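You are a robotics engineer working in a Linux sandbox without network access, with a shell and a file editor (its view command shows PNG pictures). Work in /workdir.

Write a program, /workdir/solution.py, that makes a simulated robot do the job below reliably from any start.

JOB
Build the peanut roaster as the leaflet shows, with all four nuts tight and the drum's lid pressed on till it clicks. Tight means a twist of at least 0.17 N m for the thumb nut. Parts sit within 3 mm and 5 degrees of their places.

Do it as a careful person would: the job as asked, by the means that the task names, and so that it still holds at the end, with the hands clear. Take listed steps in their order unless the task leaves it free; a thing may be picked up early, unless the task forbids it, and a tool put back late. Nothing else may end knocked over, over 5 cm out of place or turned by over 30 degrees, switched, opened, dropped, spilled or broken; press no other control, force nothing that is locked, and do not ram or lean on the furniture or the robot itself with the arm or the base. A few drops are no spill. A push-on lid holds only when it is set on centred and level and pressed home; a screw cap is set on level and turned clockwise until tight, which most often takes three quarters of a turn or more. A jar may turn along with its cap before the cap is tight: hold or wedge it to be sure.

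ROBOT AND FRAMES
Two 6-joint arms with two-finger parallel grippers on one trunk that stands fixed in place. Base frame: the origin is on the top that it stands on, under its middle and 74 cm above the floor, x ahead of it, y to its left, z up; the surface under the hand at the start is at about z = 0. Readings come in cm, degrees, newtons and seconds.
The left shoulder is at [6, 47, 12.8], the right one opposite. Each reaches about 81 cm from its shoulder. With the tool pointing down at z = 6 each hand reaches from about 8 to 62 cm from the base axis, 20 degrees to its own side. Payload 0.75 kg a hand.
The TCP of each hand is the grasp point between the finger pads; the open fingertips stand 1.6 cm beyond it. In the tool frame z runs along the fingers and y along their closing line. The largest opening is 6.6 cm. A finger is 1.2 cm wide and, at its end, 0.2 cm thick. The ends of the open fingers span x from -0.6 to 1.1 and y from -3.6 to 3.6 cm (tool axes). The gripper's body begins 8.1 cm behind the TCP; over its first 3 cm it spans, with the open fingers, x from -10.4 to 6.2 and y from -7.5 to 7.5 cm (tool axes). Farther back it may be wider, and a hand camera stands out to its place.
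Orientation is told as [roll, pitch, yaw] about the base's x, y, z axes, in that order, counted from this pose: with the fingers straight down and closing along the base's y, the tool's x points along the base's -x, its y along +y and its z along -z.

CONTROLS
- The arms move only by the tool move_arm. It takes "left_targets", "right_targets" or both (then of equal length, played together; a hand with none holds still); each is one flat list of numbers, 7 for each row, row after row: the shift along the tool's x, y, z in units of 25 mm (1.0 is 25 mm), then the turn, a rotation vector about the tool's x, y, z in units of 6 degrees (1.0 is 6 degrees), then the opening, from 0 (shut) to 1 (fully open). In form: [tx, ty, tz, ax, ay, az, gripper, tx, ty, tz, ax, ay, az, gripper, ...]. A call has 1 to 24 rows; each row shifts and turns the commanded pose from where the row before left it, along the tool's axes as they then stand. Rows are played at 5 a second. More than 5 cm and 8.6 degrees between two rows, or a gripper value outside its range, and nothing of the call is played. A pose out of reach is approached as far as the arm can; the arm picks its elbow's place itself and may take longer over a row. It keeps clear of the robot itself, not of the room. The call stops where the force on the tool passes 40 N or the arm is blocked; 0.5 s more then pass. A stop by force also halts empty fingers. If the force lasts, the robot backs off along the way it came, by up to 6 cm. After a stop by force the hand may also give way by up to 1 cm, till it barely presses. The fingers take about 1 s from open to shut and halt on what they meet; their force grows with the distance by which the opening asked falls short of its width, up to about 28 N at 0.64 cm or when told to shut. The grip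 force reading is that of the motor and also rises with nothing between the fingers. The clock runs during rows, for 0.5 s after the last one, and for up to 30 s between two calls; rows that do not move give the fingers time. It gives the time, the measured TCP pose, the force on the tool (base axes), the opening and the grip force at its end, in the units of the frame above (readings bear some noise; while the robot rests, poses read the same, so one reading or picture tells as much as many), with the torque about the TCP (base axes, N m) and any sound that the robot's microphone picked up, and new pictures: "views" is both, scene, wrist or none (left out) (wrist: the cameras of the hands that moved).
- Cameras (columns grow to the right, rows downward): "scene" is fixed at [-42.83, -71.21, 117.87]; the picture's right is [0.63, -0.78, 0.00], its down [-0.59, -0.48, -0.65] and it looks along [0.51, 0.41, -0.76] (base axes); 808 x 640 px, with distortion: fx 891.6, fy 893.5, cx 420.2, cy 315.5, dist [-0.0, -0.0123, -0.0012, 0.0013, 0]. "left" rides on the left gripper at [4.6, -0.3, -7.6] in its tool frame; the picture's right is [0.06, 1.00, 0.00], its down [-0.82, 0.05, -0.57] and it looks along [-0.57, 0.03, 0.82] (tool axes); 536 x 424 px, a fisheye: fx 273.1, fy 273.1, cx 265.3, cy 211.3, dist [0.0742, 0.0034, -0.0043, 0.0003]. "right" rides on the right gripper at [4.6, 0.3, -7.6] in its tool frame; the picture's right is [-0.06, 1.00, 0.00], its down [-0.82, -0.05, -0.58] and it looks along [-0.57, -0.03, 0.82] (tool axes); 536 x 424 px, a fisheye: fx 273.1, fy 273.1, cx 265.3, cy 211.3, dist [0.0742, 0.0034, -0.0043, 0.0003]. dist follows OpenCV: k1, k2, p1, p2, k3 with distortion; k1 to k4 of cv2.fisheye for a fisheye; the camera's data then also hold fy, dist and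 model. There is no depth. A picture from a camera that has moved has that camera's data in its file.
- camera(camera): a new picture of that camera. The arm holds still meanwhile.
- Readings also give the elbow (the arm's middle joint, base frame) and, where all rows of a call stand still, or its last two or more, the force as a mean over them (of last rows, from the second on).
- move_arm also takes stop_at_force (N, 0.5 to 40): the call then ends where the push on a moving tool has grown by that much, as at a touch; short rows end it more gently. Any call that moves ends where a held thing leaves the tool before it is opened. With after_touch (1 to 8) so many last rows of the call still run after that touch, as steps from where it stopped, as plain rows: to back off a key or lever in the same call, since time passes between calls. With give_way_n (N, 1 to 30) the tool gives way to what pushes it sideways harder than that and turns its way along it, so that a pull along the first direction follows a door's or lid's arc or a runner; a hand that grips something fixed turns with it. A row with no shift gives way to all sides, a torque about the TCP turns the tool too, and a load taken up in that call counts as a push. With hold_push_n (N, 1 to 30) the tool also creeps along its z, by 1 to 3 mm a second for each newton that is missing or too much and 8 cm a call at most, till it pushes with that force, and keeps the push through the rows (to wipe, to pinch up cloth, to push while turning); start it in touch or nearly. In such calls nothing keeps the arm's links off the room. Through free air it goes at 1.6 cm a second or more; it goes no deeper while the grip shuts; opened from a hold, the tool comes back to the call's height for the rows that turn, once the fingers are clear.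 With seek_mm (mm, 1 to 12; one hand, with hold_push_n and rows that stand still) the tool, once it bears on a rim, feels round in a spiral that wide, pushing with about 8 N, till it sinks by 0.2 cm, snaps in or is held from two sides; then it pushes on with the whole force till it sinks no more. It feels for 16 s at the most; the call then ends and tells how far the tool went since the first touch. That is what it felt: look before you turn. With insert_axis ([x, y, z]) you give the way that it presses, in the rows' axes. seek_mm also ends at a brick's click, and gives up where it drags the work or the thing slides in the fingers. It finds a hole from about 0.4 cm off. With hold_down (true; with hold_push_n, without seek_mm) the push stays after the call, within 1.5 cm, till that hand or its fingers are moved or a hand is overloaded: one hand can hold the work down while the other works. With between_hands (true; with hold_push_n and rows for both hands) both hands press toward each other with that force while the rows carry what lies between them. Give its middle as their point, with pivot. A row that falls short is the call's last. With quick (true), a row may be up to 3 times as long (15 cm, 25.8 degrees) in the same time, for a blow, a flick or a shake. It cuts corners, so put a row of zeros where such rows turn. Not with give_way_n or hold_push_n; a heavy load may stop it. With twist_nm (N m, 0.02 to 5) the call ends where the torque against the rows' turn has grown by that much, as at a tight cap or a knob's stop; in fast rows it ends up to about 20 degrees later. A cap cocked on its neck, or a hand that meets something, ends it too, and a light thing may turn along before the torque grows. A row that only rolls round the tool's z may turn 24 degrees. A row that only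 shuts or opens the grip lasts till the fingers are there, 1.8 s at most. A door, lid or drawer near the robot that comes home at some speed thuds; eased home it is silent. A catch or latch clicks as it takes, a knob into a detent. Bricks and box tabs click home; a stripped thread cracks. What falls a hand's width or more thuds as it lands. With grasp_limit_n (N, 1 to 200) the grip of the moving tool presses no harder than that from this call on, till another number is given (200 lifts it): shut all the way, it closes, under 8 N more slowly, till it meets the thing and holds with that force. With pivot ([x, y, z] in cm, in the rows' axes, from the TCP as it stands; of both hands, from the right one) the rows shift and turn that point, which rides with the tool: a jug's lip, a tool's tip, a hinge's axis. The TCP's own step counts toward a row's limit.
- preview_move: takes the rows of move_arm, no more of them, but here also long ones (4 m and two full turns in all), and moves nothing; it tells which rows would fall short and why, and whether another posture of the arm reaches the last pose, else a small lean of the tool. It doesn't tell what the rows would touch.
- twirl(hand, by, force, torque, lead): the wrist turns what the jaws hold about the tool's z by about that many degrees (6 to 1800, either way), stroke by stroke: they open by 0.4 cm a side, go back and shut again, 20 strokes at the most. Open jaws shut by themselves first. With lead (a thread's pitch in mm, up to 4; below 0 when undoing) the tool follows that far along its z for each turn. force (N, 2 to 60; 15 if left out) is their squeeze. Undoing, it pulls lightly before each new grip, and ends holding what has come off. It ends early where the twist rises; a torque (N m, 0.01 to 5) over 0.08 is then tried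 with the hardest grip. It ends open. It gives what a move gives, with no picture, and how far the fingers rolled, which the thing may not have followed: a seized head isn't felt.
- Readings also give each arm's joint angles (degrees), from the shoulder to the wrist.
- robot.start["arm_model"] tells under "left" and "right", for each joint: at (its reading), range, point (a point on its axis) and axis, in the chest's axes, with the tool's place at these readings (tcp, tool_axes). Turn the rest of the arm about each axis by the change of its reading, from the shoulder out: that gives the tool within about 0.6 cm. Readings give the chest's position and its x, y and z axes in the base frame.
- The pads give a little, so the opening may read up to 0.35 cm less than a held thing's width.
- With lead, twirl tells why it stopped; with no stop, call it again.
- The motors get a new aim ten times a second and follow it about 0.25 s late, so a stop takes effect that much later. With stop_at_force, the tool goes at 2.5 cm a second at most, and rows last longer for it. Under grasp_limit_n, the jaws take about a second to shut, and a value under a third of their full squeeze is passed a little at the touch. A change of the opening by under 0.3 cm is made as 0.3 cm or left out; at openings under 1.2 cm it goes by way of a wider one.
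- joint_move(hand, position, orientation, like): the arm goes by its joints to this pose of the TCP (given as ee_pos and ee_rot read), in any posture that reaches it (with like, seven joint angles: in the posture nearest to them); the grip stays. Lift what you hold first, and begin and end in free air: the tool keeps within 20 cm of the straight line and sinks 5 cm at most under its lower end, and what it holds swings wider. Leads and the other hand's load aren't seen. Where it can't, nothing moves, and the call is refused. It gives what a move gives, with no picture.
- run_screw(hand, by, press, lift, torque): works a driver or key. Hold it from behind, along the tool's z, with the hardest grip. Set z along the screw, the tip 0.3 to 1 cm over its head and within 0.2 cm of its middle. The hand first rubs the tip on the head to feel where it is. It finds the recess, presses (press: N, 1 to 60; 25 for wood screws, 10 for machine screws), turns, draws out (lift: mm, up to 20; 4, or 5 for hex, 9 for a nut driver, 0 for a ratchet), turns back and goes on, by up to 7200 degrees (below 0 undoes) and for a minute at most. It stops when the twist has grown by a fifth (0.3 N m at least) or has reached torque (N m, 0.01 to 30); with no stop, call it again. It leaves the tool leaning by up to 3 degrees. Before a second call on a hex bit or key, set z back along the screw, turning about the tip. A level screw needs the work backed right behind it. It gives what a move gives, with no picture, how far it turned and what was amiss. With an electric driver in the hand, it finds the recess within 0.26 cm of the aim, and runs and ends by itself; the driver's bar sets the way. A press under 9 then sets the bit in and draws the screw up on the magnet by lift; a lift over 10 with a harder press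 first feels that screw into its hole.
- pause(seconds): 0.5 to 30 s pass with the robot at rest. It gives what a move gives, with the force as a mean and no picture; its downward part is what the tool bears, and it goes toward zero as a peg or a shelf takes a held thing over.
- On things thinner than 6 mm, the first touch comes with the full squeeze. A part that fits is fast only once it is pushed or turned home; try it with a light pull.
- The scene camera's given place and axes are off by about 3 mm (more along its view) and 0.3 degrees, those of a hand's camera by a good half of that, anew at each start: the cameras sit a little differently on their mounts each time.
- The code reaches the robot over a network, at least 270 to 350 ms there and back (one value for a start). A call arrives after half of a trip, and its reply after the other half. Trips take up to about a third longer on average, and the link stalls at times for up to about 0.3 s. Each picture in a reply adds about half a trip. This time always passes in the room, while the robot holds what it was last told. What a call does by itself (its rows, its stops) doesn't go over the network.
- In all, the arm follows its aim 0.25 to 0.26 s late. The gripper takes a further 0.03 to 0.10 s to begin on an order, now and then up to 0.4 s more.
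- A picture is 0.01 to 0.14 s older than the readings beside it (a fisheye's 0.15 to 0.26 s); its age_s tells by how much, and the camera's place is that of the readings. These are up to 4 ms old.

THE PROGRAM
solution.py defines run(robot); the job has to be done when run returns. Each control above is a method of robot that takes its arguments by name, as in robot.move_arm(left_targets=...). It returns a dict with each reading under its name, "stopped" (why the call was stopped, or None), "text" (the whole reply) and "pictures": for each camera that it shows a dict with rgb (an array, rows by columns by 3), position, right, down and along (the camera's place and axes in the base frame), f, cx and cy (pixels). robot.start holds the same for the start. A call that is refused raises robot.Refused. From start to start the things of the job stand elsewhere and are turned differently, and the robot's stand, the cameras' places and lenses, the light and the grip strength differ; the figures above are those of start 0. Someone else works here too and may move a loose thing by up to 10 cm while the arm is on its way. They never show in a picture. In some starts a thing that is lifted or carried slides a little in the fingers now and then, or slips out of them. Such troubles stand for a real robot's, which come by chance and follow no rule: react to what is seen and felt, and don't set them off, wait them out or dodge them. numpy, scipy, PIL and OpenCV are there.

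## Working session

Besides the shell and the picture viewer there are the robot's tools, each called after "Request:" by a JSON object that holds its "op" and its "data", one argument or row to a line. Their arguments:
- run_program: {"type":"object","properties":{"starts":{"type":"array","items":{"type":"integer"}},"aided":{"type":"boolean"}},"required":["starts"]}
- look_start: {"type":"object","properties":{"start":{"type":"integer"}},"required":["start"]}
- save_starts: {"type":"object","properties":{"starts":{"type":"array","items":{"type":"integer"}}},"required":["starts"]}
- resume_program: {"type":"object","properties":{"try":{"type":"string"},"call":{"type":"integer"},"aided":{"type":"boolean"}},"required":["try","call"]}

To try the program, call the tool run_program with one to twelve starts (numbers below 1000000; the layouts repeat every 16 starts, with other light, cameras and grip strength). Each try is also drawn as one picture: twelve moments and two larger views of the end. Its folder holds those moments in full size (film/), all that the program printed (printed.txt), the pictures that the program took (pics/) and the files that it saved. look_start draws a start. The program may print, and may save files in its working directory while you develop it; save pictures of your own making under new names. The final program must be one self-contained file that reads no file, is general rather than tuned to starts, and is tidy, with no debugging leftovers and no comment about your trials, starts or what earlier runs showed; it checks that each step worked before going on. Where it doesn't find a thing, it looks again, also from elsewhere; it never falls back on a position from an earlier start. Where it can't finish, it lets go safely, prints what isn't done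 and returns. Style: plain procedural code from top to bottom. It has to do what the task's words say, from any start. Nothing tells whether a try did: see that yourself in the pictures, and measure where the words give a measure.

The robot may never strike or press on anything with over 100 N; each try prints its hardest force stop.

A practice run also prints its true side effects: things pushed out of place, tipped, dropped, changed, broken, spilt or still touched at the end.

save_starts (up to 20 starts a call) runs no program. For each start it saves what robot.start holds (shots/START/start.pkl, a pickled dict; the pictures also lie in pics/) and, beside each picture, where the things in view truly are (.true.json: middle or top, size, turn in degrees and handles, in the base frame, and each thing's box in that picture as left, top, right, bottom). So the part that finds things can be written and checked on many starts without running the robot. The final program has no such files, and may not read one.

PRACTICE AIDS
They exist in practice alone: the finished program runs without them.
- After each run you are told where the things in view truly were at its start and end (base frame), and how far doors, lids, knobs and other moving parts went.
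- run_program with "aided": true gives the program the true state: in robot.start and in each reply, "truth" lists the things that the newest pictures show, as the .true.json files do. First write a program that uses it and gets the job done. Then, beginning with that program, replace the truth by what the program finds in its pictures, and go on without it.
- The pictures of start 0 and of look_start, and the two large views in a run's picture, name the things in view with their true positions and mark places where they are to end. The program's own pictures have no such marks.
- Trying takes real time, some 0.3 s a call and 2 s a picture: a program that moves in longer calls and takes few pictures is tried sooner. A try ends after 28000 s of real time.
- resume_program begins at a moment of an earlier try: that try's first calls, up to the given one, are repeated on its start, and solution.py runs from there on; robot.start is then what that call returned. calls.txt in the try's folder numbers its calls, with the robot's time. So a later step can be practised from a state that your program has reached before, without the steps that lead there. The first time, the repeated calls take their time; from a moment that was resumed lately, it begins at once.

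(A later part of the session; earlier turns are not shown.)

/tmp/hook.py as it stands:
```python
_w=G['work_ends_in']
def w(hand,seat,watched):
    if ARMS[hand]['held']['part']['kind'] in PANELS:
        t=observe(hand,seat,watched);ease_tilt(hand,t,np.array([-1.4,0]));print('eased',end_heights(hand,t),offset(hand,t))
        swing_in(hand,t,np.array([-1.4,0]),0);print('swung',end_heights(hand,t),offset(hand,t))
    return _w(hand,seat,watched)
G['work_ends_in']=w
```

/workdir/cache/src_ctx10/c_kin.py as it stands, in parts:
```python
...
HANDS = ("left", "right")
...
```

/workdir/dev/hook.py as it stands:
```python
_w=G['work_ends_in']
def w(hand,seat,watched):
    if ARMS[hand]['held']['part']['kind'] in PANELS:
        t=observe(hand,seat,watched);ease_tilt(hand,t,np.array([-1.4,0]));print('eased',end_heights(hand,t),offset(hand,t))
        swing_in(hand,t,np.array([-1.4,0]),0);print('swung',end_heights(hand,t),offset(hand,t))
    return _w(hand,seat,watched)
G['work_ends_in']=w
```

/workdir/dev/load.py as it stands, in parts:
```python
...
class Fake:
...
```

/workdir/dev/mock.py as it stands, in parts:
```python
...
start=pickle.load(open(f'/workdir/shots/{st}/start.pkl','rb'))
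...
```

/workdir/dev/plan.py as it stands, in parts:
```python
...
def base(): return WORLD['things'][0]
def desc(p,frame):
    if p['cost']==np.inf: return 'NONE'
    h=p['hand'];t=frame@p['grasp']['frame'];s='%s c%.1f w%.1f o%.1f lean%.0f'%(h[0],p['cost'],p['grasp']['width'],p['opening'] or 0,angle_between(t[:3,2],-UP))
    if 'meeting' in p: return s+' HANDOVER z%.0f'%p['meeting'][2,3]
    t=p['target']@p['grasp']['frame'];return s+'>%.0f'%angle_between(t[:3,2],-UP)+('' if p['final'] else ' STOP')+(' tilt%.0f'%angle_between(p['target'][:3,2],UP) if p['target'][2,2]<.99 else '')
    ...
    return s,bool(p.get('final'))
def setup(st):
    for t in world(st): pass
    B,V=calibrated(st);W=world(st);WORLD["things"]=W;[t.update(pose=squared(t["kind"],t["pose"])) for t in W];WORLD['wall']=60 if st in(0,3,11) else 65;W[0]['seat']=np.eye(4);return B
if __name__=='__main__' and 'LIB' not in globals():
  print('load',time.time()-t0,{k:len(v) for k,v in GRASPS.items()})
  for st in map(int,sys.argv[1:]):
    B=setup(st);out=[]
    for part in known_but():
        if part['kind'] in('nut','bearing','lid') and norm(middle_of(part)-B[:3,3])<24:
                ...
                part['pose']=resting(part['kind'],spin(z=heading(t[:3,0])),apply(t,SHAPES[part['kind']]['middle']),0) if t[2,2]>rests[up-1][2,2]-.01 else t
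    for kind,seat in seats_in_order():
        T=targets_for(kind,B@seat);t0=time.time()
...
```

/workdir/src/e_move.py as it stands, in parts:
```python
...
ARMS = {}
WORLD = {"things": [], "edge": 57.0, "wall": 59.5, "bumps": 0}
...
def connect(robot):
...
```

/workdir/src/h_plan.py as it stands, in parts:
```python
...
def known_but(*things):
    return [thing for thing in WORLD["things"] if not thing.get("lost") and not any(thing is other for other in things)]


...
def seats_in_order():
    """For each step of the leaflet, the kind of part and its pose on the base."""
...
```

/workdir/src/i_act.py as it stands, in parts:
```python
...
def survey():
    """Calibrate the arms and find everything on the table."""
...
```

```bash
cd /workdir; sed -i 's/end_heights(hand,t)/ends_of(hand,t)[:,2]/g; s/\[-1.4,0\]/[1.4,0]/g' dev/hook.py; cat dev/cache.py; ls runs/*/survey.pkl | tr '\n' ' '; head -30 dev/load.py
```

```text
def cached_survey():
    import pickle, os, hashlib
    s = ROBOT["reply"]
    key = hashlib.md5(repr([list(s["pictures"][c]["position"]) for c in ("scene", "left", "right")] + [s["pictures"]["scene"]["f"]]).encode()).hexdigest()[:10]
    f = "/workdir/cache/%s.pkl" % key
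    if os.path.exists(f):
        w, arms, hues = pickle.load(open(f, "rb"))
        WORLD.update(w); TABLE_HUES.update(hues); WORLD["wall"] = w["edge"] + 2.5
        for h in HANDS: ARMS[h].update(arms[h])
        drive({hand: [PARK * SIGNS[hand]] for hand in HANDS})
    else:
        survey()
        data = (WORLD, {h: {k: ARMS[h][k] for k in ("mount", "errors")} for h in HANDS}, TABLE_HUES)
        pickle.dump(data, open("survey.pkl", "wb"))
        try: pickle.dump(data, open(f, "wb"))
        except Exception as e: print("no cache", e)
    WORLD["key"] = key
    print(key, " ".join("%s%.2f" % (t["kind"][:3], t.get("merit", 0)) for t in WORLD["things"]))
runs/008_start0/survey.pkl runs/008_start4/survey.pkl runs/010_start1/survey.pkl runs/010_start2/survey.pkl runs/020_start12/survey.pkl runs/020_start3/survey.pkl runs/022_start10/survey.pkl runs/022_start11/survey.pkl runs/022_start13/survey.pkl runs/022_start5/survey.pkl runs/022_start6/survey.pkl runs/022_start7/survey.pkl runs/022_start8/survey.pkl runs/022_start9/survey.pkl runs/024_start14/survey.pkl runs/024_start15/survey.pkl runs/024_start2/survey.pkl runs/025_start16/survey.pkl runs/025_start17/survey.pkl runs/025_start19/survey.pkl runs/025_start22/survey.pkl runs/025_start26/survey.pkl runs/025_start28/survey.pkl runs/025_start29/survey.pkl runs/025_start30/survey.pkl exec(open('/workdir/dev/off.py').read())
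exec(open('/workdir/src/e_move.py').read());exec(open('/workdir/src/g_find.py').read())
def load_run(name):
    """-> log, list of (call number, camera, picture, reply before)"""
    d=f'/workdir/runs/{name}'
    L=pickle.load(open(d+'/log.pkl','rb'))
    files={c:sorted(glob.glob(f'{d}/pics/*_{c}.png'),key=lambda f:int(os.path.basename(f).split('_')[0])) for c in ('left','right','scene')}
    def rgb(n,c):
        f=files[c].pop(0)
        return cv2.imread(f)[:,:,::-1].copy()
    for c,p in L['start']['pictures'].items(): p['rgb']=rgb(0,c)
    out=[];last=L['start']
    for i,(nm,kw,r) in enumerate(L['calls']):
        if 'time' in r: last=r
        for c,p in (r.get('pictures') or {}).items():
            p['rgb']=rgb(i+1,c);out.append((i+1,c,p,last,r))
    return L,out
class Fake:
    def __init__(s,start): s.start=start
def survey_views(name):
    L,P=load_run(name);connect(Fake(L['start']));V=[]
    for n,c,p,last,r in P:
        ROBOT['reply']=last;V.append(dict(view_from(None if c=='scene' else c,p),n=n,truth=r.get('truth')))
    return L,V
DEBUG=True
def truth_pose(t):
    return t
KINDS={'roaster base':'base','ash pan':'pan','grate bar':'bar','long side panel':'long','short end panel':'short','red bridge':'bridge','brass bearing':'bearing','roasting drum':'drum','thumb nut':'nut'}
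def truth_pose(t):
    k=KINDS[t['name']];yaw=t['yaw']+(90 if k in('bridge','bearing') else 0)
```

```bash
cd /workdir; python - <<'E'
s=open('dev/plan.py').read()
a=s.index('def desc');b=s.index('def setup');c=s.index("if __name__")
s="import time\nt0=time.time()\nexec(open('/workdir/dev/replay.py').read())\n"+s[a:b]+'''def setup(st):
    f=sorted(glob.glob(f'/workdir/runs/*_start{st}/survey.pkl'))[-1];connect(Fake(pickle.load(open('/workdir/shots/%d/start.pkl'%(st%16),'rb'))))
    w,arms,hues=pickle.load(open(f,'rb'));WORLD.update(w);WORLD['wall']=w['edge']+2.5
    for h in HANDS: ARMS[h].update(arms[h])
    return base()['pose']
'''+s[c:]
s=s.replace("for kind,seat in seats_in_order():","for kind,seat in seats_in_order()[:int(os.environ.get('N',99))]:").replace("for part in known_but():","for part in known_but()*('N' not in os.environ):")
open('dev/plan.py','w').write(s)
E
(N=9 V=1 python dev/plan.py 16 17 19 9 11 28 29 15 5 > /tmp/p1.txt 2>&1 & python dev/mock.py 7 /workdir/dev/hook.py 2>&1 | tail -3; grep -c RESULT /tmp/mock/notes.txt; wait); cat /tmp/p1.txt | grep -E "long|short|^[0-9]|Error" | cut -c1-120 | sed -E 's/ w0.3 o[0-9.]+//g; s/pan.*//' | tr '\n' ' ' | sed -E 's/ ([0-9]+)  +long/\n\1 long/g'
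```

```text
eased [4.6 5.3] [ 0.1  -0.01  4.95 -0.01  3.75  0.  ]
swung [4.25 4.95] [ 0.17  0.13  4.6   0.01  3.74 -1.4 ]
real 117 cpu 133
18
load 5.312596797943115 {'bar': 1252, '
16 long: r c0.9 lean15>15;    long: r c0.6 lean1>0;    short: r c3.4 lean30>30;    short: r c0.3 lean2>0; 
17 long: r c1.5 lean15>15;    long: r c0.8 lean15>15;    short: r c5.7 lean45 HANDOVER z14; l c0.6 lean36>15;    short: r c0.4 lean2>0; 
19 long: r c0.9 lean15>15;    long: r c0.5 lean1>0;    short: r c3.3 lean15>15;    short: r c0.3 lean2>0; 
9 long: r c1.0 lean15>15;    long: r c0.7 lean15>15;    short: r c5.9 lean30 HANDOVER z14; l c1.6 lean24>30;    short: r c0.4 lean1>0; 
11 long: r c1.1 lean15>15;    long: r c0.7 lean15>15;    short: r c5.9 lean30 HANDOVER z14; l c1.6 lean24>30;    short: r c0.3 lean2>0; 
28 long: r c1.3 lean15>15;    long: r c0.7 lean15>15;    short: r c5.8 lean45 HANDOVER z14; l c0.7 lean36>15;    short: r c0.4 lean1>0; 
29 long: r c1.3 lean15>15;    long: r c0.7 lean15>15;    short: r c6.0 lean45 HANDOVER z14; l c0.7 lean45>15;    short: r c0.4 lean2>0; 
15 long: r c1.4 lean15>15;    long: r c0.7 lean15>15;    short: r c5.1 lean30>30;    short: r c0.4 lean0>0; 
5 long: r c2.1 lean15>15;    long: r c0.9 lean15>15;    short: r c5.7 lean45 HANDOVER z14; l c0.5 lean45>15;    short: r c0.6 lean1>0;  
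```

```bash
cd /workdir; cat dev/final.py; python dev/final.py /tmp/final.py; awk 'length>140{print FILENAME":"FNR": "$0}' src/*.py | grep -v "note(" | cut -c5-260
```

```text
"""Builds the final file from src: final.py <out>"""
import glob,re,sys,ast
text=''.join(open(f).read() for f in sorted(glob.glob('/workdir/src/[a-z]_*.py')))
tree=ast.parse(text);lines=text.split('\n');drop=set()
for node in ast.walk(tree):
    if isinstance(node,ast.Expr) and isinstance(node.value,ast.Call) and getattr(node.value.func,'id','') in ('note','state','dump','checkpoint'):
        drop|=set(range(node.lineno-1,node.end_lineno))
    if isinstance(node,ast.FunctionDef) and node.name in ('state','drum_truth'):
        drop|=set(range(node.lineno-1,node.end_lineno+2))
text='\n'.join(l for i,l in enumerate(lines) if i not in drop)
tree=ast.parse(text)
open(sys.argv[1],'w').write(text)
import builtins
top={n.name for n in tree.body if isinstance(n,(ast.FunctionDef,ast.ClassDef))}
for n in tree.body:
    if isinstance(n,ast.Assign): top|={x.id for t in n.targets for x in ast.walk(t) if isinstance(x,ast.Name) and isinstance(x.ctx,ast.Store)}
    if isinstance(n,(ast.Import,ast.ImportFrom)): top|={(a.asname or a.name) for a in n.names}
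loads=[x.id for x in ast.walk(tree) if isinstance(x,ast.Name) and isinstance(x.ctx,ast.Load)]
print('unused globals',sorted(t for t in top if t not in loads and t!='run'))
for f in tree.body:
    if isinstance(f,ast.FunctionDef):
        st={x.id for x in ast.walk(f) if isinstance(x,ast.Name) and isinstance(x.ctx,ast.Store)}|{x.arg for x in ast.walk(f) if isinstance(x,ast.arg)}|{x.name for x in ast.walk(f) if isinstance(x,(ast.FunctionDef,ast.ExceptHandler)) and x.name and x is not f}
        ld={x.id for x in ast.walk(f) if isinstance(x,ast.Name) and isinstance(x.ctx,ast.Load)}
        if st-ld-{'_'}: print('unused in',f.name,st-ld-{'_'})
        if ld-st-top-set(dir(builtins)): print('UNDEFINED in',f.name,ld-st-top-set(dir(builtins)))
        if st&top: print('shadows in',f.name,st&top)
print(len(text.split('\n')),'lines; longest',max(map(len,text.split('\n'))),'over 140:',sum(len(l)>140 for l in text.split('\n')),[w for w in ('truth','pickle','open(','note(') if w in text])
unused globals []
shadows in rounded_slab {'rise'}
shadows in make_shape {'rise', 'offset'}
shadows in edge_lines {'run'}
shadows in connect {'mount'}
shadows in call {'line'}
shadows in solve_errors {'base'}
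shadows in calibrate {'base'}
unused in colour_fit {'row'}
shadows in grasp_room {'rise'}
unused in clear_round_base {'trouble'}
2884 lines; longest 168 over 140: 29 []
d_see.py:146:         around = cv2.getRectSubPix(colour, (width + 2 * reach, height + 2 * reach), (left + width / 2 - 0.5 - BORDER, top + height / 2 - 0.5 - BORDER))
f_survey.py:42:         starts = [found[1] for found in sorted((slide_shape(view, shape, start, reach) for start in turned), key=lambda found: -found[0])[:2]]
g_find.py:19: LEANS = {"bar": [spin(x=turn) for turn in (-135, -45, 45, 135)], "pan": [spin(x=turn) for turn in (-25, 25, 180)] + [spin(y=-15), spin(y=15)],
g_find.py:25: FLIPS = {kind: turned_about((0, 0, height), spin(x=180)) for kind, height in (("long", 2.55), ("short", 2.55), ("bar", 1.0), ("nut", 0.975), ("lid", 0.535))}
g_find.py:157:     return dict(fit, kind=kind, merit=fit["score"] + 0.3 * colour_fit(views, maps, shape, fit["pose"]) - 0.2 * sunk - 0.04 * (fit["pose"][2, 2] < -0.4))
g_find.py:210:     heights = np.arange(0.5, 13, 1.0) if thorough else {"drum": (5, 8), "long": (0.5, 2.5, 4.5), "short": (0.5, 2.5, 4.5)}.get(kind, (0.8, 1.7, 2.6))
g_find.py:236:         if np.mean(depth_outside(SHAPES[other["kind"]], points) < (0.15 if COLOURS[other["kind"]] == COLOURS[thing["kind"]] else -0.1)) > 0.4:
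g_find.py:248:         merits = cv2.filter2D(wood, -1, (np.clip(-2 * beyond, -1, 1) * (np.abs(beyond) < 3)).astype(np.float32), borderType=cv2.BORDER_CONSTANT)
h_plan.py:129:             found += [{"frame": upright @ spin(y=tilt) @ shift(-middle, 0, depth - 1.5), "width": width, "final": final, "shallow": depths[0] < 0.25,
h_plan.py:162:                         + pinches([(x, 0, z) for x in (-end, end) for z in (1.1, 4.0)], y_axis, 0.3, (1.1,), 0.3, range(-180, 180, 30), False)
h_plan.py:163:                         + pinches([(x, 0, 2.55) for x in places + (-0.8 * end, 0.8 * end)], z_axis, 5.1, (0.03,), 0, (-180, -165, -15, 0, 15, 165), False))
h_plan.py:203:                 best = min(best, (touch + bother + 0.03 / least + 0.4 / above + 0.8 / spare - 0.9, opening, way), key=lambda option: option[0])
h_plan.py:229:     """For each hand, the grasps by which it might take the part at this pose (None: by which it holds it), their costs and a check of their room."""
h_plan.py:237:         costs, tools = grasp_costs(hand, frame, grasps) + [grasp["cost"] for grasp in grasps], frame @ np.array([grasp["frame"] for grasp in grasps])
h_plan.py:264:             costs, place_room = places_of(hand, part, [dict(grasp, frame=turn @ grasp["frame"]) for grasp, turn in zip(grasps, own_turns)], targets, final)
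h_plan.py:265:             cost, at = cheapest(costs + pick_costs, lambda t, g: pick_room(g)[0] + (place_room(t, g)[0] if pick_room(g)[0] < np.inf else 0), best["cost"], 0.15)
h_plan.py:268:                         "target": targets[at[0]] @ own_turns[at[1]], "number": at[0], "release": place_room(*at)[1], "way out": place_room(*at)[2], "final": final}
h_plan.py:331: MEETINGS = np.array([pose(place, turn) for place in ((17, 0, 16), (22, 0, 24), (30, 0, 26)) for turn in Rotation.random(1500, random_state=0).as_matrix()])
h_plan.py:348:         around = arms[0] + arms[1] + [body(SHAPES[kind], frames[number])] + [each for hand in HANDS for each in hand_bodies(tools[hand][number] @ shift(z=-6), OPEN)]
h_plan.py:362:         take_costs = np.minimum(costs.min(axis=0), [30 if grasp["final"] else 40 for grasp in choices]) + [grasp["cost"] for grasp in choices]
h_plan.py:438:     shifts = [each for each in shifts if all(clearance([body(shape, shift(*(share * each + 0.25 * UP)) @ part["pose"])], obstacles, 0.05) >= stuck - 0.03
h_plan.py:444:                 turns = [spin(*lean * np.cross(unit((top - SHOULDERS[hand]) * [1, 1, 0]), UP)) @ spin(z=yaw) for lean in (0, 25) for yaw in range(0, 360, 30)]
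i_act.py:174:     """Lower the hand in small steps, from this pose and by so much at the most, till it bears with this force; gives the pose asked last."""
i_act.py:469:     costs = 0.3 * strain(hand, tools) + norm(centre - eyes, axis=1) / 10 - 1.0 * np.minimum(np.abs(sight @ tool[:3, int(part["kind"] != "nut")]), 0.7)
i_act.py:506:     found = sorted((slide_jointly(views[:1], [None], whole, before @ spin(z=yaw), 11, [0], blockers) for yaw in range(-45, 46, 3)), key=lambda found: -found[0])
j_fit.py:24:     steps = [miss_from(target, true_tool(ARMS[hand]["errors"], hand, q + nudge) @ grip) for nudge in np.vstack([np.zeros(6), 0.1 * np.eye(6)])]
k_build.py:96:          [(t["foot_top_z"][0], t["yaw"]) for t in r.get("truth") or [] if "nut" in t["name"] and norm(t["centre"] - nut["pose"][:3, 3]) < 3], [(t["centre"][:2], t["yaw"]) for t in r.get("truth") or [] if "base" in t["name"]], [l for l in r["
k_build.py:200:             move(hand, list(joints_to(hand, np.array([shift(z=-0.15) @ axle @ spin(x=roll) @ inv(axle) @ tool_now(hand) for roll in rolls]))), 1.0)
k_build.py:282:     if fit["score"] < (0.35 if kind in PANELS else 0.3) or norm(miss[:3]) > (0.5 if kind in ("drum", "nut") else 0.25) or norm(miss[3:]) > (10 if kind == "nut" else 5):
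k_build.py:311:             home = press_lid(hand, target) if kind == "lid" else push_home(hand, target) and (kind in PANELS or is_home(hand, seat, watched))
```

```bash
cd /workdir; cat src/f_survey.py src/g_find.py
```

```text
# ---------------------------------------------------------------- finding the base and calibrating the arms

ARM_DOUBT = np.array([1, 0.7, 0.7, 3, 2, 3, 0.35, 0.35, 0.15, 0.3, 0.4, 0.3, 0.04, 0.04, 0.06, 0.2, 0.2, 0.2])
SCENE_DOUBT = np.array([0.3, 0.3, 0.6, 0.3, 0.3, 0.3])
SIGHTING_NOISE = np.array([0.03, 0.03, 0.04, 0.15, 0.15, 0.1])


def best_fit(views, shape, frames, doubt, blockers=(), **options):
    return max((fit_shape(views, shape, frame, doubt, blockers, **options) for frame in frames), key=lambda fit: fit["score"])


def calibrate_mount(hand, views):
    """Find where the hand's camera sits from how it sees the open fingers."""
    told = ARMS[hand]["told mount"]
    views = [dict(view, camera=told, robot=[]) for view in views]
    slid = sorted((slide_shape(view, OPEN_TIPS, np.eye(4), 14) for view in views[:4]), key=lambda found: -found[0])[0][1]
    tip = np.array([0.4, 0, 1.0])
    starts = [shift(*(apply(slid, tip) - tip + depth * unit(tip - told[:3, 3]))) for depth in (-0.3, 0, 0.3)]
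    fit = best_fit(views[::2], OPEN_TIPS, starts, [0.25] * 3 + [0.25] * 3, prior=np.eye(4))
    ARMS[hand]["mount"] = inv(fit["pose"]) @ told


def search_base(scene):
    """The base's likeliest pose on the table in front of the robot."""
    dark, eye = evidence(scene, "dark", []), scene["camera"][:3, 3]
    found = [slide_shape(scene, SHAPES["base"], shift(33, 0) @ spin(z=yaw), 90, 3 * dark) for yaw in range(-180, 0, 4)]
    starts = []
    for _, frame in sorted(found, key=lambda item: -item[0])[:6]:
        place = eye + (frame[:3, 3] - eye) * eye[2] / (eye[2] - frame[2, 3])
        starts.append(slide_shape(scene, SHAPES["base"], pose(place) @ spin(z=heading(frame[:3, 0])), 8, dark)[1])
    return best_fit([scene], SHAPES["base"], starts, [2, 2, 0.3, 0.3, 0.3, 5])


def sight_base(view, frame, reach):
    """How the view shows the base, where it may be off by reach pixels."""
    shape, starts = SHAPES["base"], [frame]
    if reach:
        roll = view["camera"][:3, 2] * (1 if view["hand"] else 0)
        turned = [pose(frame[:3, 3]) @ spin(*(angle * roll)) @ pose(turn=frame[:3, :3]) for angle in (-6, -3, 0, 3, 6)]
        starts = [found[1] for found in sorted((slide_shape(view, shape, start, reach) for start in turned), key=lambda found: -found[0])[:2]]
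    fit = best_fit([view], shape, starts, [2, 2, 2, 4, 4, 4])
    spread = inv(fit["information"] + 1e-2 * np.eye(6)) + np.diag(SIGHTING_NOISE ** 2)
    return dict(fit, view=view, seen=inv(view["camera"]) @ fit["pose"], weight=np.linalg.cholesky(inv(spread)).T)


def solve_errors(sightings, base, told_scene):
    """The arms' errors, the scene camera's pose and the base's pose that explain the sightings best."""
    def unpack(x):
        errors = {hand: arm_errors(hand, x[18 * i:18 * i + 18] * ARM_DOUBT) for i, hand in enumerate(HANDS)}
        return errors, told_scene @ step_pose(x[36:42] * SCENE_DOUBT), base @ shift(*x[42:44]) @ spin(z=x[44])

    def misses(x):
        errors, scene, frame = unpack(x)
        rows = []
        for sighting in sightings:
            hand = sighting["view"]["hand"]
            camera = true_tool(errors[hand], hand, sighting["view"]["postures"][hand][0]) @ ARMS[hand]["mount"] if hand else scene
            miss = sighting["weight"] @ pose_step(inv(camera @ sighting["seen"]) @ frame)
            rows.append(miss / (1 + miss @ miss / 25) ** 0.35)
        return np.concatenate(rows + [x[:42]])

    solution = least_squares(misses, np.zeros(45), max_nfev=15, ftol=1e-3)
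    return unpack(solution.x)


def calibrate(views, scene):
    """Find the base, and from its pictures how far the arms and cameras are from where they are read; gives its pose, or None."""
    for hand in HANDS:
        calibrate_mount(hand, [view for view in views if view["hand"] == hand])
    learn_table_colour([scene])
    found, told_scene = search_base(scene), scene["camera"]
    base = pose([*found["pose"][:2, 3], 0]) @ spin(z=wrap(heading(found["pose"][:3, 0]) + 90, 180) - 90)
    for reach in (40, 0):
        near = [aim_view(view) for view in views if norm(view["camera"][:2, 3] - base[:2, 3]) < 30] + [scene]
        sightings = [sight_base(view, base, reach) for view in near]
        sightings = [sighting for sighting in sightings if sighting["length"] > 300]
        errors, scene["camera"], base = solve_errors(sightings, base, told_scene)
        for hand in HANDS:
            ARMS[hand]["errors"] = errors[hand]
    if len(sightings) < 5 or np.median([sighting["score"] for sighting in sightings]) < 0.3:
        for hand in HANDS:
            ARMS[hand]["errors"] = arm_errors(hand, np.zeros(18))
        return None
    WORLD["scene"] = scene["camera"]
    for view in views + [scene]:
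        aim_view(view)
    for hand in HANDS:
        learn_table_colour([view for view in views if view["hand"] == hand])
    return base


# ---------------------------------------------------------------- finding things by colour and outline

COLOURS = {"base": "dark", "bar": "dark", "pan": "steel", "drum": "steel", "long": "blue", "short": "blue", "bridge": "red",
           "bearing": "brass", "nut": "brass", "lid": "brass", "cradle": "wood", "rack": "wood", "leaflet": "paper"}
# Limits of the logarithms of red over green, blue over green and green, counted from those of the table.
HUES = {"dark": (0.035, 0.24, -0.16, 0.14, -9, -0.36), "steel": (0.04, 0.17, -0.12, 0.1, -0.65, 9),
        "blue": (-9, 0.03, 0.12, 9, -9, 9), "red": (0.5, 9, -0.3, 9, -9, 9), "brass": (0.1, 9, -9, -0.54, -9, 9),
        "wood": (0.17, 0.45, -0.52, -0.14, -9, 9), "paper": (0.04, 0.2, -0.15, 0.1, 0.05, 9),
        "table": (-0.1, 0.04, -0.08, 0.06, -0.9, 9)}
FIXTURES, ROUND, PANELS = ("base", "cradle", "rack", "leaflet"), ("nut", "lid"), ("long", "short")
RESTS = {"bar": [np.eye(4), spin(x=90), spin(x=-90), spin(x=180)], "pan": [np.eye(4)],
         "long": [np.eye(4), spin(x=90), spin(x=-90)], "short": [np.eye(4), spin(x=90), spin(x=-90)],
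         "bridge": [np.eye(4), spin(x=86), spin(x=-86)], "lid": [np.eye(4), spin(x=135)],
         "bearing": [np.eye(4), spin(x=180)] + [spin(x=turn) for turn in (-90, 90)] + [spin(y=turn) for turn in (-90, 90)],
         "nut": [spin(x=turn) for turn in range(-135, 181, 45)],
         "drum": [spin(x=roll) for roll in (0, -25, 25, -55, 55)]}
LEANS = {"bar": [spin(x=turn) for turn in (-135, -45, 45, 135)], "pan": [spin(x=turn) for turn in (-25, 25, 180)] + [spin(y=-15), spin(y=15)],
         "long": [spin(x=turn) for turn in (-70, -45, -20, 20, 45, 70)], "short": [spin(x=turn) for turn in (-70, -45, -20, 20, 45, 70)],
         "bridge": [spin(x=turn) for turn in (-115, -55, -25, 25, 55, 115, 180)], "lid": [spin(x=turn) for turn in (30, 60, 90, 180)],
         "bearing": [spin(*turn * axis) for turn in (-135, -45, 45, 135) for axis in np.eye(3)[:2]], "nut": [],
         "drum": [spin(x=roll) for roll in (-150, -120, -85, 85, 120, 150, 180)]}
# The turns after which a part looks much the same.
FLIPS = {kind: turned_about((0, 0, height), spin(x=180)) for kind, height in (("long", 2.55), ("short", 2.55), ("bar", 1.0), ("nut", 0.975), ("lid", 0.535))}
FLIPS["drum"] = spin(z=180)
COUNTS = {"drum": 1, "pan": 1, "long": 2, "short": 2, "bridge": 2, "lid": 1, "bearing": 2, "nut": 4, "bar": 4}
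FLOOR = np.stack(np.meshgrid(np.arange(0, 72, 0.5), np.arange(-68, 68, 0.5), 0.0, indexing="ij"), axis=-1)[:, :, 0]


def hue_of(view):
    levels = np.log(cv2.GaussianBlur(view["lens"]["rgb"].astype(np.float32), (0, 0), 0.8) + 8)
    return cv2.transform(levels, np.float32([[1, -1, 0], [0, -1, 1], [0, 1, 0]]))


def learn_table_colour(views):
    """Note how one camera shows the table, which fills most of its views."""
    points, samples = FLOOR[20::4, 20:-20:4].reshape(-1, 3), []
    for view in views:
        pixels = pixels_of(view, points)
        x, y = pixels[in_picture(view, pixels, 20) & unhidden(view, points, ())].astype(int).T
        samples.append(hue_of(view)[y, x])
    samples = np.vstack(samples)
    greenish = samples[samples[:, 0] < np.percentile(samples[:, 0], 45)]
    alike = np.abs(samples - np.median(greenish, axis=0))[:, :2].max(axis=1) < 0.04
    TABLE_HUES[views[0]["hand"]] = np.median(samples[alike], axis=0)


def colour_map(view, colour):
    """From 0 to 1, how well each pixel has this colour."""
    if "colours" not in view:
        hue, view["colours"] = hue_of(view) - TABLE_HUES[view["hand"]], {}
        for name, limits in HUES.items():
            margin = np.minimum(hue - np.float32(limits[::2]), np.float32(limits[1::2]) - hue) / np.float32([0.04, 0.05, 0.25])
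            view["colours"][name] = (255 * np.clip(0.5 + margin.min(axis=2), 0, 1)).astype(np.uint8)
    return view["colours"][colour] / np.float32(255)


def evidence(view, colour, known):
    """1 where the view shows this colour, -1 where it shows another, 0 where it shows the robot or a known thing."""
    covered = view.setdefault("covered", {})
    if "robot" not in covered:
        robot = view["robot"] + [(ARM_FOOT, shift(*SHOULDERS[hand][:2])) for hand in HANDS]
        covered["robot"] = np.any([grown(silhouette(view, *item), 3) for item in robot], axis=0)
    blind, pans = covered["robot"].copy(), [thing["pose"] for thing in known if thing["kind"] == "pan" and "seat" in thing]
    for thing in known:
        key = thing["pose"].tobytes()
        if COLOURS[thing["kind"]] != "wood":
            if key not in covered:
                outline = grown(silhouette(view, SHAPES[thing["kind"]], thing["pose"]), 2) > 0
                for frame in pans if thing["kind"] == "base" else ():
                    outline &= silhouette(view, SHAPES["pan"], frame) == 0
                covered[key] = outline & ((colour_map(view, COLOURS[thing["kind"]]) > 0.2) | (thing["kind"] in ("leaflet", "drum")))
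            blind |= covered[key]
    return (2 * colour_map(view, colour) - 1) * ~blind


def agreement(views, maps, height):
    """For each place over the floor plan, how far the views agree that it has the colour."""
    sums, weights = 0, 0.7
    for view, colour in zip(views, maps):
        pixels = pixels_of(view, FLOOR + [0, 0, height]).astype(np.float32)
        votes = cv2.remap(colour, pixels, None, cv2.INTER_LINEAR) * in_picture(view, pixels, 12)
        sums, weights = sums + votes, weights + np.abs(votes)
    return sums / weights


def find_table_edge(views):
    """How far to the left the table goes."""
    table = agreement(views, [evidence(view, "table", []) for view in views], 0)[30:-10].mean(axis=0)
    return FLOOR[0, np.argmax(np.cumsum(np.where(FLOOR[0, :, 1] < 50, 1, table))), 1]


def spots(views, maps, known, heights, size, count):
    """The places on the table where a patch of about this size has the colour, the best first."""
    usable = (FLOOR[..., 1] < WORLD["edge"]) & (np.min([norm(FLOOR - SHOULDERS[hand], axis=2) for hand in HANDS], axis=0) < 70)
    usable &= norm(FLOOR, axis=2) > 7
    for leaflet in (thing for thing in known if thing["kind"] == "leaflet"):
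        x, y, _ = np.moveaxis(apply(inv(leaflet["pose"]), FLOOR), 2, 0)
        usable &= (x < -0.5) | (np.abs(y) > 21.5)
    layers = [np.maximum(agreement(views, maps, height), 0) * usable for height in heights]
    layers = [cv2.GaussianBlur(layer, (0, 0), size) - 0.7 * cv2.GaussianBlur(layer, (0, 0), 2.5 * size) for layer in layers]
    best, level, found = np.max(layers, axis=0), np.argmax(layers, axis=0), []
    while len(found) < count and best.max() > 0.03:
        at = np.unravel_index(best.argmax(), best.shape)
        found.append(FLOOR[at] + [0, 0, heights[level[at]]])
        best[norm(FLOOR - FLOOR[at], axis=2) < 1 + min(1.5 * size, 2.5)] = 0
    return found


def best_views(views, place, radius, count):
    """The numbers of the views that show most of a ball round the place."""
    points = place + radius * 0.7 * box(-1, 1, -1, 1, 0, 0.3)
    worth = [np.mean(in_picture(view, pixels_of(view, points), 10) & unhidden(view, points, ())) ** 2
             * view["lens"]["f"] * (view["camera"][2, 3] - place[2]) / np.sum((view["camera"][:3, 3] - place) ** 2) for view in views]
    return [i for i in np.argsort(worth)[::-1][:count] if worth[i] > 0.5]


def colour_fit(views, maps, shape, frame):
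    """How far the colour fills the shape's outline and stops there."""
    sums = np.zeros((2, 2))
    for view, colour in zip(views, maps):
        inside = silhouette(view, shape, frame)
        for row, mask in zip(sums, (inside, grown(inside, 4) - grown(inside, 1))):
            votes = colour[mask > 0]
            row += votes.sum(), np.abs(votes).sum() + 0.15 * len(votes) + 1
    return sums[0, 0] / sums[0, 1] - 0.5 * sums[1, 0] / sums[1, 1]


def resting(kind, turn, place, ground):
    """The pose of a thing turned so, with its middle over the place and its lowest point (the drum: its axis) at this height."""
    corners = np.zeros((1, 3)) if kind == "drum" else apply(turn, SHAPES[kind]["corners"])
    x, y, _ = (corners.min(axis=0) + corners.max(axis=0)) / 2
    return shift(place[0] - x, place[1] - y, ground - corners[:, 2].min()) @ turn


def blockers_near(things, place, reach):
    return [(SHAPES[thing["kind"]], thing["pose"]) for thing in things
            if norm(apply(thing["pose"], SHAPES[thing["kind"]]["middle"]) - place) < reach + SHAPES[thing["kind"]]["radius"]]


def squared(kind, frame):
    """The same pose, with a round part turned about its own axis till its x axis lies level."""
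    if kind not in ROUND or abs(frame[2, 2]) > 0.995:
        return frame
    level = unit(np.cross(UP, frame[:3, 2]))
    return pose(frame[:3, 3], np.c_[level, np.cross(frame[:3, 2], level), frame[:3, 2]])


def judge(kind, frame, views, maps, known, spreads=(3, 2, 2, 1.5, 1, 1)):
    """Fit a thing of this kind from a pose near its own, and tell how convincing that is."""
    shape = SHAPES[kind]
    doubt = [1, 1, 0.03, 0.1, 0.1, 5] if kind in FIXTURES else [1, 1, 1, 12, 12, 12]
    fit = fit_shape(views, shape, frame, doubt, blockers_near(known, frame[:3, 3], shape["radius"] + 8), spreads)
    fit["pose"] = squared(kind, fit["pose"])
    sunk = max(0.0, -0.3 - apply(fit["pose"], shape["corners"])[:, 2].min())
    return dict(fit, kind=kind, merit=fit["score"] + 0.3 * colour_fit(views, maps, shape, fit["pose"]) - 0.2 * sunk - 0.04 * (fit["pose"][2, 2] < -0.4))


def climb(views, maps, shape, frame):
    """Turn and slide the shape step by step as long as it fits the views better."""
    rises = (-0.6, -0.3, 0, 0.3, 0.6)
    best = slide_jointly(views, maps, shape, frame, 1.0, rises)
    for angle in (16, 8, 4):
        for _ in range(4):
            middle = apply(best[1], shape["middle"])
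            turned = [turned_about(middle, spin(*(way * axis))) @ best[1] for axis in best[1][:3, :3].T for way in (-angle, angle)]
            better = max((slide_jointly(views, maps, shape, start, 1.0, rises) for start in turned), key=lambda found: found[0])
            if better[0] <= best[0]:
                break
            best = better
    return best


def search_near(kind, place, views, maps, known, turns, grounds, thorough=False):
    """The likeliest pose of a thing of this kind near the place."""
    shape = SHAPES[kind]
    chosen = best_views(views, place, min(shape["radius"], 8), 10 if kind == "drum" else 6)
    if not chosen:
        return {"merit": -1.0}
    views, maps, rises = [views[i] for i in chosen], [maps[i] for i in chosen], np.array(grounds) - grounds[0]
    rough = [slide_jointly(views[:4], maps, shape, resting(kind, turn, place, grounds[0]), 1 + min(0.45 * shape["radius"], 4), rises)
             for turn in turns]
    fine, twist = [], min(20 / shape["radius"], 5)
    for _, frame in sorted(rough, key=lambda found: -found[0])[:6]:
        turned = [turned_about(apply(frame, shape["middle"]), spin(z=yaw)) @ frame for yaw in (-twist, 0, twist)]
        fine.append(max((slide_jointly(views, maps, shape, start, 1.3, (-0.5, 0, 0.5)) for start in turned), key=lambda found: found[0]))
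    fine = sorted(fine, key=lambda found: -found[0])[:4 if thorough else 3]
    fine += [climb(views[:4], maps, shape, frame) for _, frame in fine if thorough]
    best = max((judge(kind, frame, views, maps, known) for _, frame in fine), key=lambda fit: fit["merit"])
    alike = [FLIPS[kind]] if kind in FLIPS else []
    if kind == "drum" and best["merit"] > 0.4:
        alike = [flip @ spin(x=roll) for flip in (np.eye(4), FLIPS[kind]) for roll in range(-120, 121, 10)]
    return max([best] + [judge(kind, best["pose"] @ turn, views, maps, known) for turn in alike], key=lambda fit: fit["merit"])


def turns_of(kind, thorough):
    """The ways in which a part may lie."""
    step = 30 if kind in ROUND else 15 if kind == "bearing" else 10
    return [spin(z=yaw) @ rest for rest in RESTS[kind] + LEANS[kind] * thorough for yaw in range(0, 360 if kind == "lid" else 180, step)
            if yaw == 0 or kind not in ROUND or abs(rest[2, 2]) < 0.99]


def find_part(kind, views, known, thorough, tried):
    """The likeliest part of a kind that is none of the known things, or None.

    It is looked for on the table and the boards, and if thorough also leaning or lying on other things.
    """
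    maps = [evidence(view, COLOURS[kind], known) for view in views]
    heights = np.arange(0.5, 13, 1.0) if thorough else {"drum": (5, 8), "long": (0.5, 2.5, 4.5), "short": (0.5, 2.5, 4.5)}.get(kind, (0.8, 1.7, 2.6))
    size = 1.3 if kind == "bar" else 0.6 * SHAPES[kind]["radius"] ** 0.8
    best = {"merit": FOUND - 0.08 * (kind == "drum")}
    for place in spots(views, maps, known, heights, size, 4 if thorough else 10):
        key = (*place, thorough)
        if key not in tried:
            grounds = (4.3, 5.3, 6.5, 7.8) if kind == "drum" else (0, 0.5, 1)
            if thorough:
                grounds = max(place[2] - 3.5, 4.3) + np.arange(5) if kind == "drum" else max(place[2] - 2.5, 0) + np.arange(0, 2.6, 0.5)
            tried[key] = search_near(kind, place, views, maps, known, turns_of(kind, thorough), grounds, thorough)
        if tried[key]["merit"] > best["merit"] and is_apart(tried[key], known):
            best = tried[key]
        if is_sure(best, kind):
            break
    return best if "pose" in best else None


def is_sure(fit, kind):
    return fit["merit"] > SURE - 0.15 * (kind == "drum")


def is_apart(thing, others):
    """Whether the thing does not lie deep in one of the others."""
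    shape = SHAPES[thing["kind"]]
    for other in others:
        points = apply(inv(other["pose"]) @ thing["pose"], shape["skin"])
        if np.mean(depth_outside(SHAPES[other["kind"]], points) < (0.15 if COLOURS[other["kind"]] == COLOURS[thing["kind"]] else -0.1)) > 0.4:
            return False
    return True


def find_board(kind, side, views, known):
    """The wooden board on this side."""
    maps = [evidence(view, "wood", known) for view in views]
    wood = ((agreement(views, maps, 1) > -0.3) * (side * FLOOR[..., 1] > 0)).astype(np.float32)
    offsets, guesses = FLOOR[:101, :101] - FLOOR[50, 50], []
    for yaw in range(-45, 45):
        beyond = (np.abs(apply(spin(z=-yaw), offsets)) - SHAPES[kind]["corners"].max(axis=0))[..., :2].max(axis=2)
        merits = cv2.filter2D(wood, -1, (np.clip(-2 * beyond, -1, 1) * (np.abs(beyond) < 3)).astype(np.float32), borderType=cv2.BORDER_CONSTANT)
        guesses.append((merits.max(), pose(FLOOR[np.unravel_index(merits.argmax(), merits.shape)]) @ spin(z=yaw)))
    frame = max(guesses, key=lambda guess: guess[0])[1]
    chosen = best_views(views, frame[:3, 3], 10, 8)
    views, maps = [views[i] for i in chosen], [maps[i] for i in chosen]
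    return judge(kind, slide_jointly(views, maps, SHAPES[kind], frame, 0.6, [0])[1], views, maps, known)


def find_leaflet(views, known):
    maps = [evidence(view, "paper", known) for view in views]
    return search_near("leaflet", np.array([60.0, 1, 12]), views, maps, known, [spin(z=yaw) for yaw in range(-20, 21, 4)], [0])


def find_racked_panels(rack, views, known):
    """The panels that stand in the rack's slots."""
    panels = [{"kind": kind, "pose": rack["pose"] @ shift(x, y, 1)} for kind, x, y in RACK_SLOTS]
    for _ in range(2):
        for number, panel in enumerate(panels):
            others = known + panels[:number] + panels[number + 1:]
            near = [views[i] for i in best_views(views, panel["pose"][:3, 3] + 3 * UP, 6, 6)]
            maps = [evidence(view, "blue", others) for view in near]
            blockers = blockers_near(others, panel["pose"][:3, 3], 12)
            frame = slide_jointly(near, maps, SHAPES[panel["kind"]], panel["pose"], 0.6, [0], blockers)[1]
            panels[number] = judge(panel["kind"], frame, near, maps, others)
    return [panel for panel in panels if panel["merit"] > FOUND - 0.08]


TABLE_HUES = {}
FOUND, SURE = 0.58, 0.78
```

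```bash
cd /workdir; head -14 src/a_geom.py; grep -n "rise\b" src/a_geom.py; grep -n "offset" src/a_geom.py; grep -n "\brun\b" src/d_see.py; sed -n 140,150p src/d_see.py; grep -n "#" src/*.py | grep -v -- "-----" | cut -c1-200
```

```text
import cv2
import numpy as np
from scipy.optimize import least_squares
from scipy.spatial import ConvexHull
from scipy.spatial.transform import Rotation

# ---------------------------------------------------------------- poses
# Lengths are in cm, angles in degrees, poses are 4 x 4 matrices.

UP = np.array([0.0, 0.0, 1.0])
inv = np.linalg.inv
norm = np.linalg.norm


93:        inset, rise = radius * (1 - np.cos(angle)), radius * (1 - np.sin(angle))
94:        layers.append(box(inset - x, x - inset, inset - y, y - inset, rise, height - rise))
149:        under, over = (depth_outside(shape, points + 0.02 * onward + rise * face) < 0 for rise in (-0.002, 0.005))
118:    planes, firsts, edges, offset = [], [], [], 0
128:                    edges.append((a + offset, b + offset, one, two, one @ two > 0.955))
129:        offset += len(points)
132:        edges += [(offset + i, offset + (i + 1) % count, normal, normal, False) for i in range(count)]
133:        offset += count
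51:    run = (pixels_of(view, apply(frame, shape["points"][seen] + 0.01 * shape["along"][seen])) - pixels) / 0.01
52:    return pixels, unit(run)[:, ::-1] * [-1, 1], norm(run, axis=1) * shape["length"][seen]
    if colour is not None:
        inside = silhouette(view, shape, frame)
        left, top, width, height = np.add(cv2.boundingRect(inside), [BORDER - 4, BORDER - 4, 8, 8])
        inside = np.pad(inside, BORDER)[top:top + height, left:left + width]
        ring = grown(inside, 4) - grown(inside, 1)
        stencil = (inside / max(inside.sum(), 1) - 0.5 * ring / max(ring.sum(), 1)).astype(np.float32)
        around = cv2.getRectSubPix(colour, (width + 2 * reach, height + 2 * reach), (left + width / 2 - 0.5 - BORDER, top + height / 2 - 0.5 - BORDER))
        merits += 0.1 * cv2.matchTemplate(around, stencil, cv2.TM_CCORR)
    return merits, lengths.mean() * len(seen)


src/a_geom.py:8:# Lengths are in cm, angles in degrees, poses are 4 x 4 matrices.
src/a_geom.py:66:# A shape is a union of convex solids, with sample points along its edges.
src/b_models.py:4:# Each part's frame has its origin under the middle, x along its length and z up.
src/b_models.py:5:# The drum's origin is on its axis, with the crank toward +x and the neck up.
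src/c_kin.py:4:# Joint angles are: waist, shoulder, elbow, forearm roll, wrist pitch, wrist roll, with the signs of the right arm.
src/d_see.py:4:# A view holds a picture, its lens, the camera's pose and the shapes of the robot in front of it.
src/g_find.py:7:# Limits of the logarithms of red over green, blue over green and green, counted from those of the table.
src/g_find.py:24:# The turns after which a part looks much the same.
src/h_plan.py:297:# How a part may be set down for a while, the better ways first; from the first so many it falls upright.
src/j_fit.py:4:# The big joints stick by several millimetres. So the shoulder alone bears down while the wrist alone searches.
```

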